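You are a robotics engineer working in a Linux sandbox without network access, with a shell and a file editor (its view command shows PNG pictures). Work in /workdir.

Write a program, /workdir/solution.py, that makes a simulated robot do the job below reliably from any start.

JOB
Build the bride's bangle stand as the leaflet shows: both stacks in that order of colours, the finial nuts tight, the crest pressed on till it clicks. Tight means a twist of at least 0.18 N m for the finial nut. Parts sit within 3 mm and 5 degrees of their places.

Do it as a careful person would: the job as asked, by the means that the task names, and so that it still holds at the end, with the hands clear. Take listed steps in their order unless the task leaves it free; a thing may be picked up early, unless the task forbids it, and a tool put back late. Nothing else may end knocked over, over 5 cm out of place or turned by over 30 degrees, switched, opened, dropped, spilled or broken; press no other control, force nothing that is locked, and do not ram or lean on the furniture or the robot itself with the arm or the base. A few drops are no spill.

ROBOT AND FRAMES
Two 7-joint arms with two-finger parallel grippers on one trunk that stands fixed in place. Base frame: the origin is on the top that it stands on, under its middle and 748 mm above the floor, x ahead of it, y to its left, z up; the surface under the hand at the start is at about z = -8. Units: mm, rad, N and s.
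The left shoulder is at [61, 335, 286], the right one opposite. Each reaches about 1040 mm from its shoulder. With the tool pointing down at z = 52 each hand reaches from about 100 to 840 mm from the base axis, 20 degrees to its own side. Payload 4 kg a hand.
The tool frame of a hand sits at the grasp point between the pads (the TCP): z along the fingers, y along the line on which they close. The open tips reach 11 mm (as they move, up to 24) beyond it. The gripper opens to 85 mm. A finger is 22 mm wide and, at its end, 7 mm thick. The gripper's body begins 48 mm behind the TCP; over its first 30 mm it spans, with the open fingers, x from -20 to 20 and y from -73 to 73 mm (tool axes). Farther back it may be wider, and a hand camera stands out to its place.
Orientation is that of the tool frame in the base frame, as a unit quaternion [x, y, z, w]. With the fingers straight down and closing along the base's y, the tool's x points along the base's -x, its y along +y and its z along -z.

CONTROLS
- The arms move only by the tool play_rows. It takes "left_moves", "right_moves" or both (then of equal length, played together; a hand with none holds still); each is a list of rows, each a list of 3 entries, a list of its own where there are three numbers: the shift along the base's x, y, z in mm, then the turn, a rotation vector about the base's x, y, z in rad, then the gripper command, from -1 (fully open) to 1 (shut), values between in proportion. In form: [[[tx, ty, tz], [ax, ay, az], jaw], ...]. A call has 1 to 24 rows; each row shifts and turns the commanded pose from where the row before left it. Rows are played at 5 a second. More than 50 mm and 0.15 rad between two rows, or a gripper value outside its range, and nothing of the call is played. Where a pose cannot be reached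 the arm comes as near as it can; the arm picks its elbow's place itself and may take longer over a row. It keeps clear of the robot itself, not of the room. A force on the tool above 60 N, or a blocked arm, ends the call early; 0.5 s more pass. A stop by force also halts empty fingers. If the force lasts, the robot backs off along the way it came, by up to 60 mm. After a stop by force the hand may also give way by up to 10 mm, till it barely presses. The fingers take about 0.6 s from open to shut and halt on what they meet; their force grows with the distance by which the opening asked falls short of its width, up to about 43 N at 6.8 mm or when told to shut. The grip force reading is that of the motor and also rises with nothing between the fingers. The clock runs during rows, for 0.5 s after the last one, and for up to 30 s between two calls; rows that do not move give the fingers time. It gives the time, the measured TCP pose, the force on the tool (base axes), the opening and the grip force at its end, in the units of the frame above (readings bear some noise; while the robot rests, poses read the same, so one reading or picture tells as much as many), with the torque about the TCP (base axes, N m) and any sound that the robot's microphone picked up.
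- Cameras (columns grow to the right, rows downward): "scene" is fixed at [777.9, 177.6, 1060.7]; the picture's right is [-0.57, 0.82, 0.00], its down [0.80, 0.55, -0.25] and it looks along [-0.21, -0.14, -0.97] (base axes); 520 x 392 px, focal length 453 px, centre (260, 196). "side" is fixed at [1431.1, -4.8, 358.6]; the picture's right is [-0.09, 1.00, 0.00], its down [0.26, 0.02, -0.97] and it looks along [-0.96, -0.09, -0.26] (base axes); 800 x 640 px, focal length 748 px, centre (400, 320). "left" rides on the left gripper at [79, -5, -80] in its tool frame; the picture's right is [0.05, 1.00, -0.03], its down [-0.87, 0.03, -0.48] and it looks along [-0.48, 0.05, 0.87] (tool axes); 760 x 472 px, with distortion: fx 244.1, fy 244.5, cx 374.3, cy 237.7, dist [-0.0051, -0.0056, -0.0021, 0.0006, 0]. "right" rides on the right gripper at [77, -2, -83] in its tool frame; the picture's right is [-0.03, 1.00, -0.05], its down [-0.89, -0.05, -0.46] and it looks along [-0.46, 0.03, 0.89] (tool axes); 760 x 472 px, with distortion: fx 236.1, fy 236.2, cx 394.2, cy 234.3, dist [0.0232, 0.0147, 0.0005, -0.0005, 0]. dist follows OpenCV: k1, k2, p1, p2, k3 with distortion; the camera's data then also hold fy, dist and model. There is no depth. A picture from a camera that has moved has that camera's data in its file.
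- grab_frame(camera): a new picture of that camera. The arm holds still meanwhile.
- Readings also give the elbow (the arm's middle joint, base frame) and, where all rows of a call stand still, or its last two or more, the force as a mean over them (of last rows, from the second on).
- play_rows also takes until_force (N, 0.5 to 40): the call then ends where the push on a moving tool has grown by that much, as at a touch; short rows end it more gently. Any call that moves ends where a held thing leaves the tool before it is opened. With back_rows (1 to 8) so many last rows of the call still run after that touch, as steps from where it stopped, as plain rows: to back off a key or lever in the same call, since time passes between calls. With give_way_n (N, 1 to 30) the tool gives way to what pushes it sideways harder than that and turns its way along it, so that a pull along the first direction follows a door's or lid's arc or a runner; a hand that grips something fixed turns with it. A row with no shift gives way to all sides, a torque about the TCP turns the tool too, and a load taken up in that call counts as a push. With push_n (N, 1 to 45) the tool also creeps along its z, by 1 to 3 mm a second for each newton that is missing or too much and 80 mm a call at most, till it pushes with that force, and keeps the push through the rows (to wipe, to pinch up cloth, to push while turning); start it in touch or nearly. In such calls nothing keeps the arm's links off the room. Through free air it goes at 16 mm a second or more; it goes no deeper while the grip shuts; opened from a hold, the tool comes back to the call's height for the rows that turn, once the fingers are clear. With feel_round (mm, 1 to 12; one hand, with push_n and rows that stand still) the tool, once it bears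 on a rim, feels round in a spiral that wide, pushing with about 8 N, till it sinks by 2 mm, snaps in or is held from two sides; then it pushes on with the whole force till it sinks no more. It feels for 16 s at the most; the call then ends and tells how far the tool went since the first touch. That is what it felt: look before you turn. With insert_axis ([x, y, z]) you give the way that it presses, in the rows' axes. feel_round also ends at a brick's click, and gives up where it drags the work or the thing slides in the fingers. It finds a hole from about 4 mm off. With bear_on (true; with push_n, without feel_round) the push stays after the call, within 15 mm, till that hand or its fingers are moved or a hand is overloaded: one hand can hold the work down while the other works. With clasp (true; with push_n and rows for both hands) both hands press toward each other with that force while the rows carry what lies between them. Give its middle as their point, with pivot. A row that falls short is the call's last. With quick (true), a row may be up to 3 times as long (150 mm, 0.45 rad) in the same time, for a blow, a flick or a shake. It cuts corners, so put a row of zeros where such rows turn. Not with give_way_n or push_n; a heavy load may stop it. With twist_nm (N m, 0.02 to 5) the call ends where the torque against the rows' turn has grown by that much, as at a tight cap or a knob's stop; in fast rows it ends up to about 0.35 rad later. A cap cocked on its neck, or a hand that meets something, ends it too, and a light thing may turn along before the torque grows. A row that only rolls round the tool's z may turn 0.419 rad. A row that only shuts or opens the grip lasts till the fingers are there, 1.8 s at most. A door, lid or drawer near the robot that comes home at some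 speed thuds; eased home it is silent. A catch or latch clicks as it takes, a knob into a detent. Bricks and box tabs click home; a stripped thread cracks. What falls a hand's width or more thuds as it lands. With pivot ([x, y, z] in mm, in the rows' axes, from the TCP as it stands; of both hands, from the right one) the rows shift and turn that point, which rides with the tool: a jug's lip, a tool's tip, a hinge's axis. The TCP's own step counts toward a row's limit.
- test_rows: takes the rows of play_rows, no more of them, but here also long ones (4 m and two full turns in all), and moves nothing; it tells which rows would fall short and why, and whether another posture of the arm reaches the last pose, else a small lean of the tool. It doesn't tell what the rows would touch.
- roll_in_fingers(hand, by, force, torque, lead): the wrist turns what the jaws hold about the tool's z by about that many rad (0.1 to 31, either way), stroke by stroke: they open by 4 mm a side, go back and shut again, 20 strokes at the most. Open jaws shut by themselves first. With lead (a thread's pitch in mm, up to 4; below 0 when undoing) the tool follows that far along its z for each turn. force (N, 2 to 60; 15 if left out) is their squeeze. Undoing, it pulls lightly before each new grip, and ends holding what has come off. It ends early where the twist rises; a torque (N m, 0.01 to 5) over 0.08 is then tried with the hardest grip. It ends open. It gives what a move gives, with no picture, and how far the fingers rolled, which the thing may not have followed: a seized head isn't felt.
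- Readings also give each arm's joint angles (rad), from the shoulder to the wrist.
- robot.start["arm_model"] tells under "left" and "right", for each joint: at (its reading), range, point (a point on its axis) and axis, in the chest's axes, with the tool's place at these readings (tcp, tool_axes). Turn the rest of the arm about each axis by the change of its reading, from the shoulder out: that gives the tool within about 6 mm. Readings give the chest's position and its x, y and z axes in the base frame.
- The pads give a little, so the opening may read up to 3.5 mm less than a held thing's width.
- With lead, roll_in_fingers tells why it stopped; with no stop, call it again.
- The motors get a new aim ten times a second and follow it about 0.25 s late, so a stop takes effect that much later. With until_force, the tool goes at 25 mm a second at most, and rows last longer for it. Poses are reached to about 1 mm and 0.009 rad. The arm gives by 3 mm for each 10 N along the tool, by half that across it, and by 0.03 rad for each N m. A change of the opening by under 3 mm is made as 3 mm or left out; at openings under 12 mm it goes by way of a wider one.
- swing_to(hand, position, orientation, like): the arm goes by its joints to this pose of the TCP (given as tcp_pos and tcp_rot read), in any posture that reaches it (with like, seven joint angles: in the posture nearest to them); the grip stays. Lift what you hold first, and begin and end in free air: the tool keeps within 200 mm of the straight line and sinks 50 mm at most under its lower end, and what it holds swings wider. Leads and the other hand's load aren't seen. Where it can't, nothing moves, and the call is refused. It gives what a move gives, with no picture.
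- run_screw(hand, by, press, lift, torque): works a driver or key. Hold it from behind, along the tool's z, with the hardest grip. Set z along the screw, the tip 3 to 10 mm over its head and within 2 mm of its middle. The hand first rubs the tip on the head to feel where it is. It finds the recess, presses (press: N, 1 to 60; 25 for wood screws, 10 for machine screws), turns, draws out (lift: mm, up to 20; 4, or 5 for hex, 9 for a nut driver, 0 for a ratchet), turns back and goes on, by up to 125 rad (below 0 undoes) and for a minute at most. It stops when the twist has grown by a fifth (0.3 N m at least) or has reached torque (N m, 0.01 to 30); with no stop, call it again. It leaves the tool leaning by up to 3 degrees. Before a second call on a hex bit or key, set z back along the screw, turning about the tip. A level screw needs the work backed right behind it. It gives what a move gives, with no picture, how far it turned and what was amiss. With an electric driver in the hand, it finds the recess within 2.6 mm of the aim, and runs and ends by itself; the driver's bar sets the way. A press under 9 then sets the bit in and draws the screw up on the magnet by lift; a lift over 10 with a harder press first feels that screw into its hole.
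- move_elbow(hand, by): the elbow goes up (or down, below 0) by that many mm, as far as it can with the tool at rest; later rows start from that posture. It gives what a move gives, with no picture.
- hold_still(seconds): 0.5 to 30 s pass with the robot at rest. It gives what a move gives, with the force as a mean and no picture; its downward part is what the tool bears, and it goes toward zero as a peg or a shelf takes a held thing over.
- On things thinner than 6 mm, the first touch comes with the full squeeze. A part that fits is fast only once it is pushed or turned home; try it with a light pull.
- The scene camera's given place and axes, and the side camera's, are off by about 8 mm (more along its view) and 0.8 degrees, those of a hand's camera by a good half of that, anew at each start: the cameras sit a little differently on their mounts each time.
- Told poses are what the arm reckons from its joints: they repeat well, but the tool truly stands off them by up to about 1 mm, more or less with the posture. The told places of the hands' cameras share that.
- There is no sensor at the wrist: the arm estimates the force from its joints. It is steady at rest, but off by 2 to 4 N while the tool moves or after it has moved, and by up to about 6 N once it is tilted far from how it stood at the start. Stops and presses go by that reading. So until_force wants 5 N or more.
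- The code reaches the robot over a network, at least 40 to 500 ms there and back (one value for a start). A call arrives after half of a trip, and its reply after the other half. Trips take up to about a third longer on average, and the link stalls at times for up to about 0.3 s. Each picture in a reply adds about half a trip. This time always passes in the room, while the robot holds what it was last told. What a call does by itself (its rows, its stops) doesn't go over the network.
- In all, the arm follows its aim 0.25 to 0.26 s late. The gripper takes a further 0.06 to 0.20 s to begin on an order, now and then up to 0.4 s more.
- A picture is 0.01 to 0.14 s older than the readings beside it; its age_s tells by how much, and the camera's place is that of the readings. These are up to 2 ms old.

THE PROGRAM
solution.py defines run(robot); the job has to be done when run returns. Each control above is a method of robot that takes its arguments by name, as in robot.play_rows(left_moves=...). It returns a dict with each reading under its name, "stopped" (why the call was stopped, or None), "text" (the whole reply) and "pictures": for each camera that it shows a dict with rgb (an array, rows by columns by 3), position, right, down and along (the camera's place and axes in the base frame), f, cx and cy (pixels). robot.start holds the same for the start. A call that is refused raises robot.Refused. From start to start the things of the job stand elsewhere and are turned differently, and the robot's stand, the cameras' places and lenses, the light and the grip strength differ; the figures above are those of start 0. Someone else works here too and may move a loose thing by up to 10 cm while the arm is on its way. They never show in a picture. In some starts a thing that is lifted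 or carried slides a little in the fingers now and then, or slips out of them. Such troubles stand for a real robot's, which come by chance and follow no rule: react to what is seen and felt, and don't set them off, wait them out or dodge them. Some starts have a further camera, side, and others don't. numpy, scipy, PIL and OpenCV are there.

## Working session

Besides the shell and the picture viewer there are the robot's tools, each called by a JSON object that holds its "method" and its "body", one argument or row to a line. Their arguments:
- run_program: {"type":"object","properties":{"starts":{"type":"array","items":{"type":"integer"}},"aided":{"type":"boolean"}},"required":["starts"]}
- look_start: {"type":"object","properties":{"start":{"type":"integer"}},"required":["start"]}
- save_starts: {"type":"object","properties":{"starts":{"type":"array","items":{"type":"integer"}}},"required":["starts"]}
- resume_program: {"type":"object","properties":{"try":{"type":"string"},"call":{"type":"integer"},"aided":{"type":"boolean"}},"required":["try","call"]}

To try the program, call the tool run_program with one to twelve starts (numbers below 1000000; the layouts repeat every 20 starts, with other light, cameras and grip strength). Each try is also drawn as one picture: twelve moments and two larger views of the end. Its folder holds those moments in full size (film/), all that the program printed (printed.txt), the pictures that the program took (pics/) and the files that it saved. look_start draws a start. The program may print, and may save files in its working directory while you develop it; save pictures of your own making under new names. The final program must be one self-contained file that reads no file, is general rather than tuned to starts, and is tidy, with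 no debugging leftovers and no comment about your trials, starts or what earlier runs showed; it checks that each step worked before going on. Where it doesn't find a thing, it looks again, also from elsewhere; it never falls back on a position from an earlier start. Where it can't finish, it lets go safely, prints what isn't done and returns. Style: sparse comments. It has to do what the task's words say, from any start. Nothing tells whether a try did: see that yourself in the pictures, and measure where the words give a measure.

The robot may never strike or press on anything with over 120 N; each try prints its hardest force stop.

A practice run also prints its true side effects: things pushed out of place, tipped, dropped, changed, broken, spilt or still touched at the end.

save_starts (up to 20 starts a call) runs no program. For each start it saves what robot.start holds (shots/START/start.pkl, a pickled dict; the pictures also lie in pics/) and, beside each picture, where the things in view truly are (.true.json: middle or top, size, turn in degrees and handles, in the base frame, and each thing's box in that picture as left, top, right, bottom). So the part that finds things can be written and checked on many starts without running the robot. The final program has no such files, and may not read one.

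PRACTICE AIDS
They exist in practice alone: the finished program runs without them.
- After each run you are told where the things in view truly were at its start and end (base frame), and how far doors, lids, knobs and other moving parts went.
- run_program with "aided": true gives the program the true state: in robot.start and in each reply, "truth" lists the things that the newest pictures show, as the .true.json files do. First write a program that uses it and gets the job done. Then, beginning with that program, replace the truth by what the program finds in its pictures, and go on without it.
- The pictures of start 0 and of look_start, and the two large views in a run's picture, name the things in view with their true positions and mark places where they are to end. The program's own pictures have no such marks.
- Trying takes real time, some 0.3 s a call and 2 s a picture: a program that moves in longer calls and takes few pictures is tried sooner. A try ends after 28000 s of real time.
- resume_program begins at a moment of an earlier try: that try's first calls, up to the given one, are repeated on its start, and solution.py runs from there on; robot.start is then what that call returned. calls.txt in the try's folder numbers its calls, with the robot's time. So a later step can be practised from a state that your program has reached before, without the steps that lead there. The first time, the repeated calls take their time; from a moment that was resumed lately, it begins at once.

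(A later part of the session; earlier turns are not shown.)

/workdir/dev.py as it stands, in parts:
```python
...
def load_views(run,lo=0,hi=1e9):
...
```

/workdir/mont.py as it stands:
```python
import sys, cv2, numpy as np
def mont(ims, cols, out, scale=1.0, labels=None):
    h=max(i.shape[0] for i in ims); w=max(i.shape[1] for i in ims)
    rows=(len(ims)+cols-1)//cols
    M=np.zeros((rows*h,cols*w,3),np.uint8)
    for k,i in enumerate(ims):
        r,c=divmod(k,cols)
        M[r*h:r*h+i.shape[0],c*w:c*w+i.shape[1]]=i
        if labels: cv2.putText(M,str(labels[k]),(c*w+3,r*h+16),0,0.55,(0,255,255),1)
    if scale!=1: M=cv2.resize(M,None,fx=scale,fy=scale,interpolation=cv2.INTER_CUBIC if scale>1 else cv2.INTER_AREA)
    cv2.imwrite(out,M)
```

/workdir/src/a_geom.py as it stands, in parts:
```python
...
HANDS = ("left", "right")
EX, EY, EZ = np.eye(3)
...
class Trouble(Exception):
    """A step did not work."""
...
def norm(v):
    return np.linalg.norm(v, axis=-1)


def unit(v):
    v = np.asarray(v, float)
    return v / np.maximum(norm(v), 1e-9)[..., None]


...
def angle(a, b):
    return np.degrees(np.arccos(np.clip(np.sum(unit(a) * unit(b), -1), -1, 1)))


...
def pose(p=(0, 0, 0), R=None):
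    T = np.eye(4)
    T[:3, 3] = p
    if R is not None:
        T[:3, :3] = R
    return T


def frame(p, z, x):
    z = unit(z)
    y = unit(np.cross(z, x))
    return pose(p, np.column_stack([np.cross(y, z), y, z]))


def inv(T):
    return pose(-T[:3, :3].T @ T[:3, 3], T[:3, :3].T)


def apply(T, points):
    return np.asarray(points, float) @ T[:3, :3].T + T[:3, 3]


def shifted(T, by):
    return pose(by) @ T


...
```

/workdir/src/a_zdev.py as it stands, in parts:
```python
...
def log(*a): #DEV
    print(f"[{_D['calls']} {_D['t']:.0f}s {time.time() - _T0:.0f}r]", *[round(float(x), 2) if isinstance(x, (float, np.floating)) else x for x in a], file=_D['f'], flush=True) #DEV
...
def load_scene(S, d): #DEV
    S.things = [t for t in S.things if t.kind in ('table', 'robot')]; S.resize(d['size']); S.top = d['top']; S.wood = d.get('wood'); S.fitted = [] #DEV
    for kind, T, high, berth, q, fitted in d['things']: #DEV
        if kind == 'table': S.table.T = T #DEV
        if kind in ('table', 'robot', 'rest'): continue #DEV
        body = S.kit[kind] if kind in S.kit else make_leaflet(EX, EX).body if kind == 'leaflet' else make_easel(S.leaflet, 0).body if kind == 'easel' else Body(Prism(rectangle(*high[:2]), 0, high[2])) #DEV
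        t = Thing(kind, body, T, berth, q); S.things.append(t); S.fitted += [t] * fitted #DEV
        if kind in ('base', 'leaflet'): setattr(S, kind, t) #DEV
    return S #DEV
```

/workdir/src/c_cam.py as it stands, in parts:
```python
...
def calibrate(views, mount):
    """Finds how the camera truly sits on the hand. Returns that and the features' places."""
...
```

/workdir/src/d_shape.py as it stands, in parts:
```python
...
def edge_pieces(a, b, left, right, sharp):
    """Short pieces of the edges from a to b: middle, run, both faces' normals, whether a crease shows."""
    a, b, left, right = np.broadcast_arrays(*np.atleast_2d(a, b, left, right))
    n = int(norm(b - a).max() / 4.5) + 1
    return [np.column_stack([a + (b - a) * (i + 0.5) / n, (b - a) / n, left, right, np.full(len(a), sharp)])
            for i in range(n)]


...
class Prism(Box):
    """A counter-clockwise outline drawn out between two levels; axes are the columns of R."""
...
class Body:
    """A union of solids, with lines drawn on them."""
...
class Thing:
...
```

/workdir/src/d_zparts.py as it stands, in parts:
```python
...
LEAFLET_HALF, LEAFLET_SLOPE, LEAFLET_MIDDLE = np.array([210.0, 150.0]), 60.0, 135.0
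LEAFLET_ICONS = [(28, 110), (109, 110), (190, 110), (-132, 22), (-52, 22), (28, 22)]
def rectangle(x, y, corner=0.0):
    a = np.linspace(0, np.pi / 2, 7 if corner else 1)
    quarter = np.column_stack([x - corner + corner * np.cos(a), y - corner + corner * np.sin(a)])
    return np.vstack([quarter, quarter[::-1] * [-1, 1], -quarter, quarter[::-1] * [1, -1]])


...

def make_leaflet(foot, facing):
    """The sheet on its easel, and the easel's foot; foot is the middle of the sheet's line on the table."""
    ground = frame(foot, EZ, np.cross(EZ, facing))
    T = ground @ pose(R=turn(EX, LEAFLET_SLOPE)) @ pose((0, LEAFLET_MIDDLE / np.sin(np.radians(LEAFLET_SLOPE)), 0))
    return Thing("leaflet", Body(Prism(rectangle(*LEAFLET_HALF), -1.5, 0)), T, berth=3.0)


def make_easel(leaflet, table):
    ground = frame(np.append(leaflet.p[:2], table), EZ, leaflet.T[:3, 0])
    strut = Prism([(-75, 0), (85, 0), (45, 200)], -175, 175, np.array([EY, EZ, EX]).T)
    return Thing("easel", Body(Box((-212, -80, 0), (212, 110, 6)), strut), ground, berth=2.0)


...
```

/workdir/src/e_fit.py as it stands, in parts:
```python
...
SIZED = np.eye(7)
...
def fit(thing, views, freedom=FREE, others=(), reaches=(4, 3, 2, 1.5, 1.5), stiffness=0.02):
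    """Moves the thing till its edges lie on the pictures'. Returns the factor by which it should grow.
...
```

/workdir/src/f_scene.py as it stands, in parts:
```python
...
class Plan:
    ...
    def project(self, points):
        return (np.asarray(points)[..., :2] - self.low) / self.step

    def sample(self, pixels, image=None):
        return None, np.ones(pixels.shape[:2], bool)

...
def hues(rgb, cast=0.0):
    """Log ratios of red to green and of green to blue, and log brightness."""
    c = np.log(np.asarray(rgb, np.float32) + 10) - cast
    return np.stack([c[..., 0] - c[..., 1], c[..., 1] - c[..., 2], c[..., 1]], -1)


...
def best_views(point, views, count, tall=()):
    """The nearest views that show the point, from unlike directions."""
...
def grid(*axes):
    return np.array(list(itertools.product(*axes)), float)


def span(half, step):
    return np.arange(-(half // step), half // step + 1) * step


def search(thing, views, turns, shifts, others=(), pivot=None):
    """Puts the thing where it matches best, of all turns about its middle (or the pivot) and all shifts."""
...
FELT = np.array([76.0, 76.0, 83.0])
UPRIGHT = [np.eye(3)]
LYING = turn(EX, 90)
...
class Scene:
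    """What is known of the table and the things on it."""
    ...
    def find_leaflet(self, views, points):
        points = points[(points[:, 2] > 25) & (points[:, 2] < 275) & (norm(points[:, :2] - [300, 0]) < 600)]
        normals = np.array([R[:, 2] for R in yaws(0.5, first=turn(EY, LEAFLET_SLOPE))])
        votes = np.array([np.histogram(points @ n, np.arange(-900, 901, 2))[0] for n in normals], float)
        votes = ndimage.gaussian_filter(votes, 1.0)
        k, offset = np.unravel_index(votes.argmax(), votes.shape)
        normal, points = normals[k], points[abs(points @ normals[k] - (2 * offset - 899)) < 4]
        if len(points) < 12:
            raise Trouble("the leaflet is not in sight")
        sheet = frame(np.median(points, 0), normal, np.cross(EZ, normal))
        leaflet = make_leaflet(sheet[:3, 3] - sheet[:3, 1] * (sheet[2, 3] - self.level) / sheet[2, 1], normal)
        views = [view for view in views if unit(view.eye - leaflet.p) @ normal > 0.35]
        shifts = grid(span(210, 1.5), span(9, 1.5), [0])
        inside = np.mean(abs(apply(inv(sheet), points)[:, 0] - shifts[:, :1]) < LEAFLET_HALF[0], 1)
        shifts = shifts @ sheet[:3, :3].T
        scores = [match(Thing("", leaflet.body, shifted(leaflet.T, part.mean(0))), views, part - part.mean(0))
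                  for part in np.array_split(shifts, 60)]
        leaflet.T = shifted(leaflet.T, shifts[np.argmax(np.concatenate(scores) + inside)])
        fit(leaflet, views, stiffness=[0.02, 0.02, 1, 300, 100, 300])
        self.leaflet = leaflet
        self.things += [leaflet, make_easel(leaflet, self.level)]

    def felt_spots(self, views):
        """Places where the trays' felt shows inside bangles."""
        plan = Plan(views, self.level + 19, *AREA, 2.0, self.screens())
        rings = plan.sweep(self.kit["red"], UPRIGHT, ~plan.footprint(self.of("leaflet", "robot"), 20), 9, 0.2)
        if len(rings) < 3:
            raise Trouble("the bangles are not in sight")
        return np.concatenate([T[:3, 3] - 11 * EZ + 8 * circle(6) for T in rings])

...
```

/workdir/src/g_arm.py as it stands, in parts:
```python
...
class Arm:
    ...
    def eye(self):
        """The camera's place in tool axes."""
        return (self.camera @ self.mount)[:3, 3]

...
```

View /workdir/v/a.png

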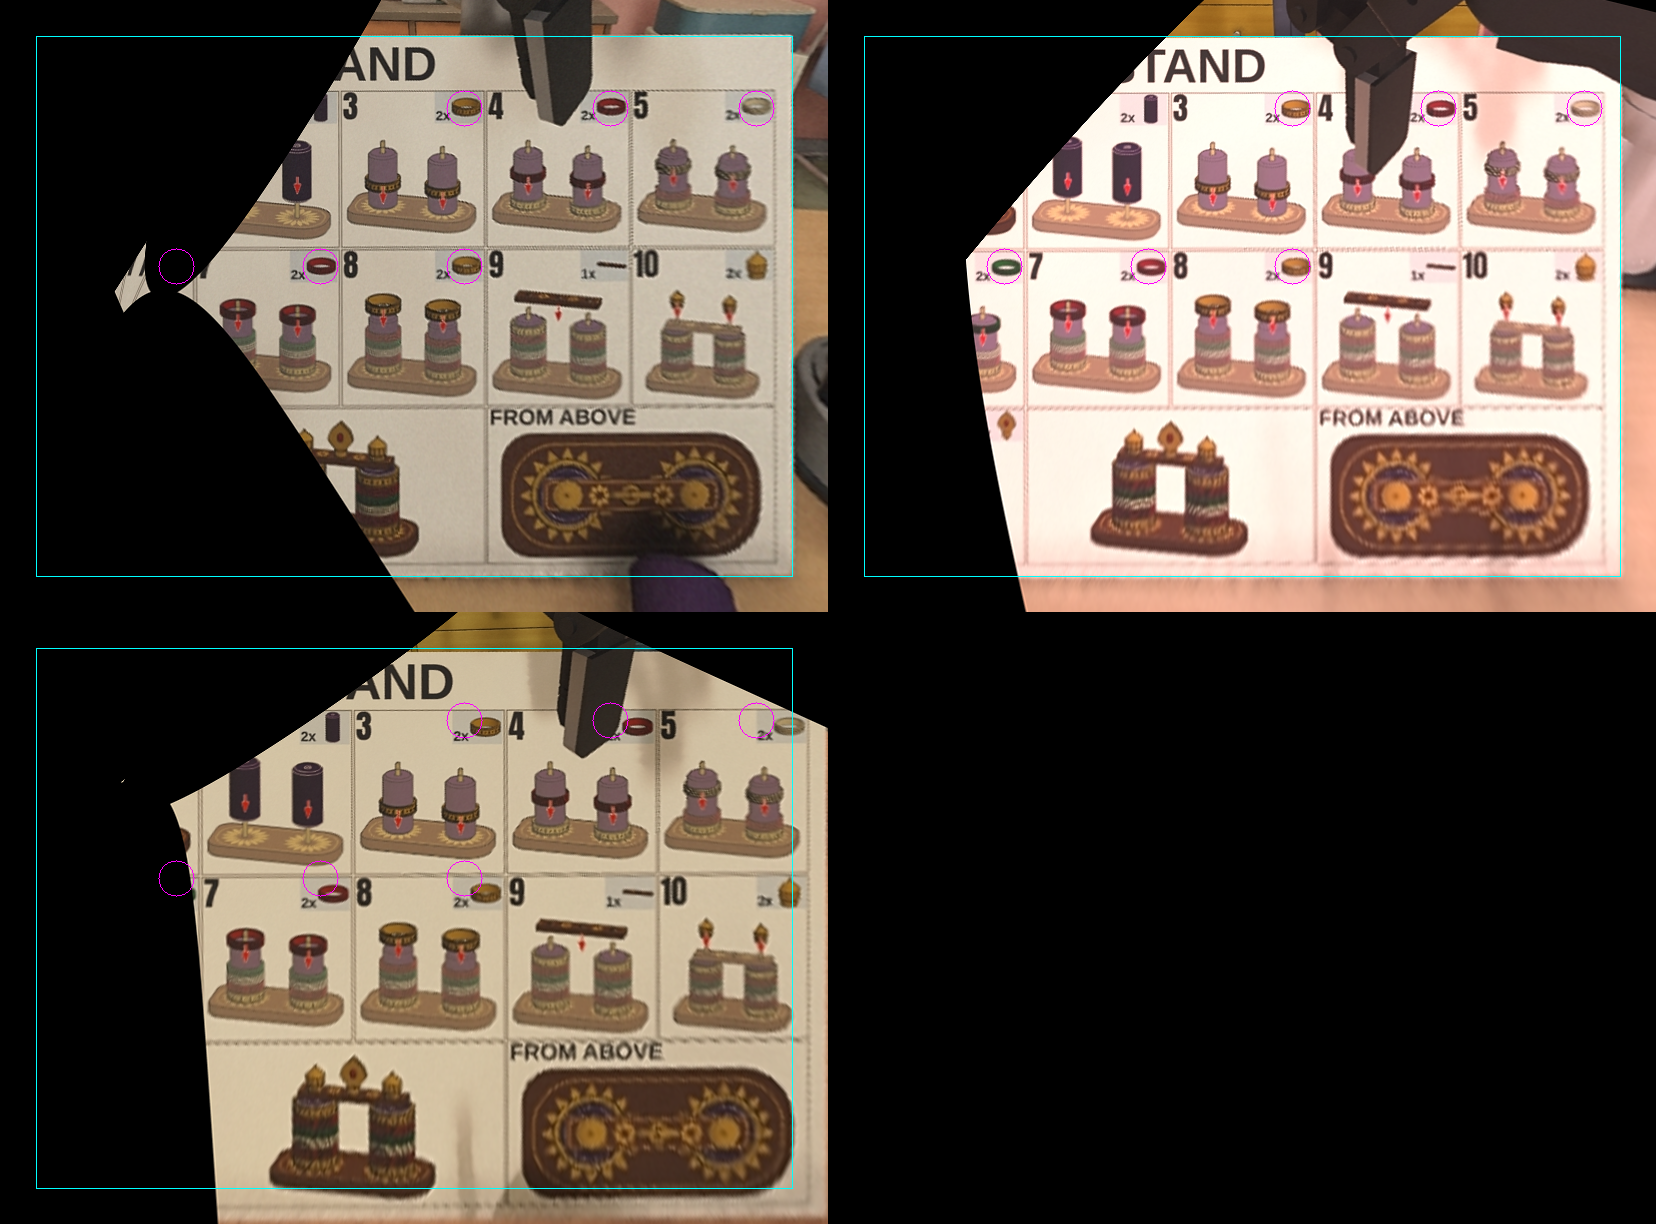

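```bash
cd /workdir && python3 - <<'E'
s=open('src/d_zparts.py').read()
old=s[s.index("def make_leaflet"):s.index("def make_easel")]
s=s.replace(old,'''def make_sheet(s):
    """The leaflet's sheet with the lines between its panels."""
    lines = [[(-201, y, 0), (201, y, 0)] for y in (119.5, 32.3, -55.5, -143.3)]
    lines += [[(x, 119.5, 0), (x, -55.5, 0)] for x in np.linspace(-201, 201, 6)]
    return Body(Prism(s * rectangle(*LEAFLET_HALF), -1.5, 0),
                lines=[np.concatenate(edge_pieces(*s * np.array(line), EZ, EZ, True)) for line in lines])


''')
open('src/d_zparts.py','w').write(s)
s=open('src/f_scene.py').read()
old=s[s.index("        sheet = frame(np.median(points, 0)"):s.index("        self.leaflet = leaflet")]
s=s.replace(old,'''        for limit in (2.5, 1.5):
            middle = points.mean(0)
            along = np.cross(EZ, normal)
            normal = unit(normal - along * np.polyfit((points - middle) @ along, (points - middle) @ normal, 1)[0])
            points = points[np.argsort(abs((points - middle) @ normal))[:max(12, np.sum(abs((points - middle) @ normal) < limit))]]
        T = frame(points.mean(0), normal, np.cross(EZ, normal))
        T = shifted(T, T[:3, 1] * (self.level + LEAFLET_MIDDLE - T[2, 3]) / T[2, 1])
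        views = best_views(T[:3, 3], [view for view in views if unit(view.eye - T[:3, 3]) @ normal > 0.35], 8)
        across = apply(inv(T), points)[:, 0]
        shifts = grid(span(12, 1.2), span(15, 1.2), [0]) @ T[:3, :3].T
        tried = []
        for size in (0.96, 0.98, 1.0, 1.02, 1.04, 1.06):
            sheet = make_sheet(size)
            for x in span(216, 24):
                if np.mean(abs(across - x) < LEAFLET_HALF[0] + 15) > 0.93:
                    tried.append((size, Thing("leaflet", sheet, T @ pose(x * EX), berth=3.0)))
                    search(tried[-1][1], views[:5], UPRIGHT, shifts)
        if not tried:
            raise Trouble("the leaflet is not in sight")
        size, leaflet = max(tried, key=lambda trial: trial[1].quality)
        for _ in range(2):
            size *= fit(leaflet, views, SIZED, stiffness=[0.02, 0.02, 0.3, 100, 50, 300, 1])
            leaflet.body = make_sheet(size)
        log("leaflet", leaflet.p, leaflet.axis, size, leaflet.quality, len(points)) #DEV
''')
s=s.replace('''    def felt_spots(''','''    def icon_places(self):
        return apply(self.leaflet.T, np.insert(LEAFLET_ICONS, 2, 0, 1) * self.leaflet.body.bounds.high[0] / LEAFLET_HALF[0])

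    def read_icon(self, place, views):
        """The colour of the bangle that the leaflet shows at that place, or None."""
        axes = self.leaflet.T[:3, :3].T
        patch = place + grid(span(8, 0.5), span(4.5, 0.5), [0]) @ axes
        paper = place + grid(np.arange(-48, -22, 2), span(5, 1), [0]) @ axes
        facing = [view for view in views if angle(view.eye - place, axes[2]) < 60 and norm(view.eye - place) < 360]
        for view in best_views(place, facing, 3):
            (icon, seen), (white, shown) = (view.sample(view.project(points)[None]) for points in (patch, paper))
            if seen.all() and shown.all():
                white = np.median(white[0], 0)
                h = hues(icon[0], view.cast if white.max() > 248 else np.log(white + 10))
                warm, yellow, _ = np.median(h[h[:, 2] < np.percentile(h[:, 2], 55)], 0)
                log("icon", np.array([warm, yellow]), white, norm(view.eye - place)) #DEV
                return min(ICON_HUES, key=lambda name: norm(np.subtract(ICON_HUES[name], (warm, yellow))))
        return None

    def felt_spots(''')
s=s.replace("UPRIGHT = [np.eye(3)]",'''ICON_HUES = {"gold": (0.3, 0.5), "red": (0.75, -0.05), "white": (0.03, 0.1), "green": (-0.35, 0.15)}
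UPRIGHT = [np.eye(3)]''')
open('src/f_scene.py','w').write(s)
s=open('src/a_zdev.py').read()
s=s.replace("make_leaflet(EX, EX).body","make_sheet(high[0] / 210)")
open('src/a_zdev.py','w').write(s)
E
cat > t13.py <<'E'
from dev import *
from dev import _D
out=[]
for r in sys.argv[1:]:
    V=list(load_views(r).values()); n=[v.n for v in V if np.ndim(v.rec['cast'])==0]; H=[v for v in V if v.n in n]; V=V[:len(H)+12]
    f=f'v/pts_{r}.pkl'
    if not os.path.exists(f): pickle.dump(np.vstack([calibrate([v for v in H if v.rec['hand']==h],np.eye(4))[1] for h in HANDS]),open(f,'wb'))
    S=Scene([(60,330),(60,-330)]); t0=time.time(); S.find_leaflet(H,pickle.load(open(f,'rb')))
    print(r,time.time()-t0,[S.read_icon(p,V) for p in S.icon_places()])
E
python3 t13.py 005_start2{0,2,3,4,5} | cut -d']' -f2- | paste -s | fold -w 3000
```

```text
 leaflet [ 227.19 -195.69  127.41] [0.53 0.68 0.5 ] 1.0 0.71 201	 icon [0.21 0.37] [201. 190. 170.] 218.52	 icon [ 0.51 -0.03] [197. 185. 167.] 258.16	 icon [0.04 0.09] [201. 189. 168.] 274.19	 icon [-0.17  0.14] [194. 181. 164.] 207.91	 icon [ 0.41 -0.01] [196. 183. 165.] 201.73	 icon [0.2  0.35] [196. 183. 166.] 226.02		 leaflet [203.59 -57.29 128.61] [ 0.84 -0.21  0.5 ] 1.01 0.6 60	 icon [0.21 0.39] [206. 190. 162.] 212.06	 icon [ 0.53 -0.11] [189. 167. 142.] 256.54	 icon [0.04 0.12] [198. 181. 155.] 251.17	 icon [-0.27  0.17] [184. 161. 137.] 217.12	 icon [ 0.53 -0.1 ] [186. 165. 141.] 208.35	 icon [0.23 0.34] [185. 164. 139.] 229.38		 leaflet [208.2   16.19 127.12] [0.86 0.06 0.5 ] 1.0 0.65 61	 icon [0.21 0.35] [255. 255. 243.] 207.86	 icon [ 0.5  -0.06] [207. 187. 160.] 270.23	 icon [0.05 0.09] [207. 186. 159.] 331.45	 icon [-0.2   0.16] [207. 186. 159.] 222.7	 icon [ 0.39 -0.04] [209. 187. 161.] 217.44	 icon [0.21 0.32] [255. 249. 238.]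 239.6		 leaflet [213.37  36.79 127.74] [ 0.85 -0.16  0.5 ] 1.0 0.63 56	 icon [0.22 0.42] [208. 193. 163.] 190.27	 icon [ 0.58 -0.02] [239. 226. 184.] 268.76	 icon [0.07 0.13] [208. 193. 162.] 243.95	 icon [-0.19  0.23] [231. 218. 177.] 195.28	 icon [ 0.56 -0.  ] [234. 219. 177.] 196.22	 icon [0.22 0.42] [211. 194. 164.] 222.25		 leaflet [214.97  12.87 131.99] [0.85 0.15 0.5 ] 1.0 0.63 28	 icon [0.17 0.34] [221. 239. 230.] 211.95	 icon [0.55 0.01] [199. 183. 172.] 262.85	 icon [0.05 0.1 ] [216. 235. 225.] 226.7	 icon [-0.23  0.18] [193. 177. 166.] 221.59	 icon [0.52 0.  ] [196. 180. 169.] 213.18	 icon [0.22 0.4 ] [200. 185. 173.] 233.65	
```

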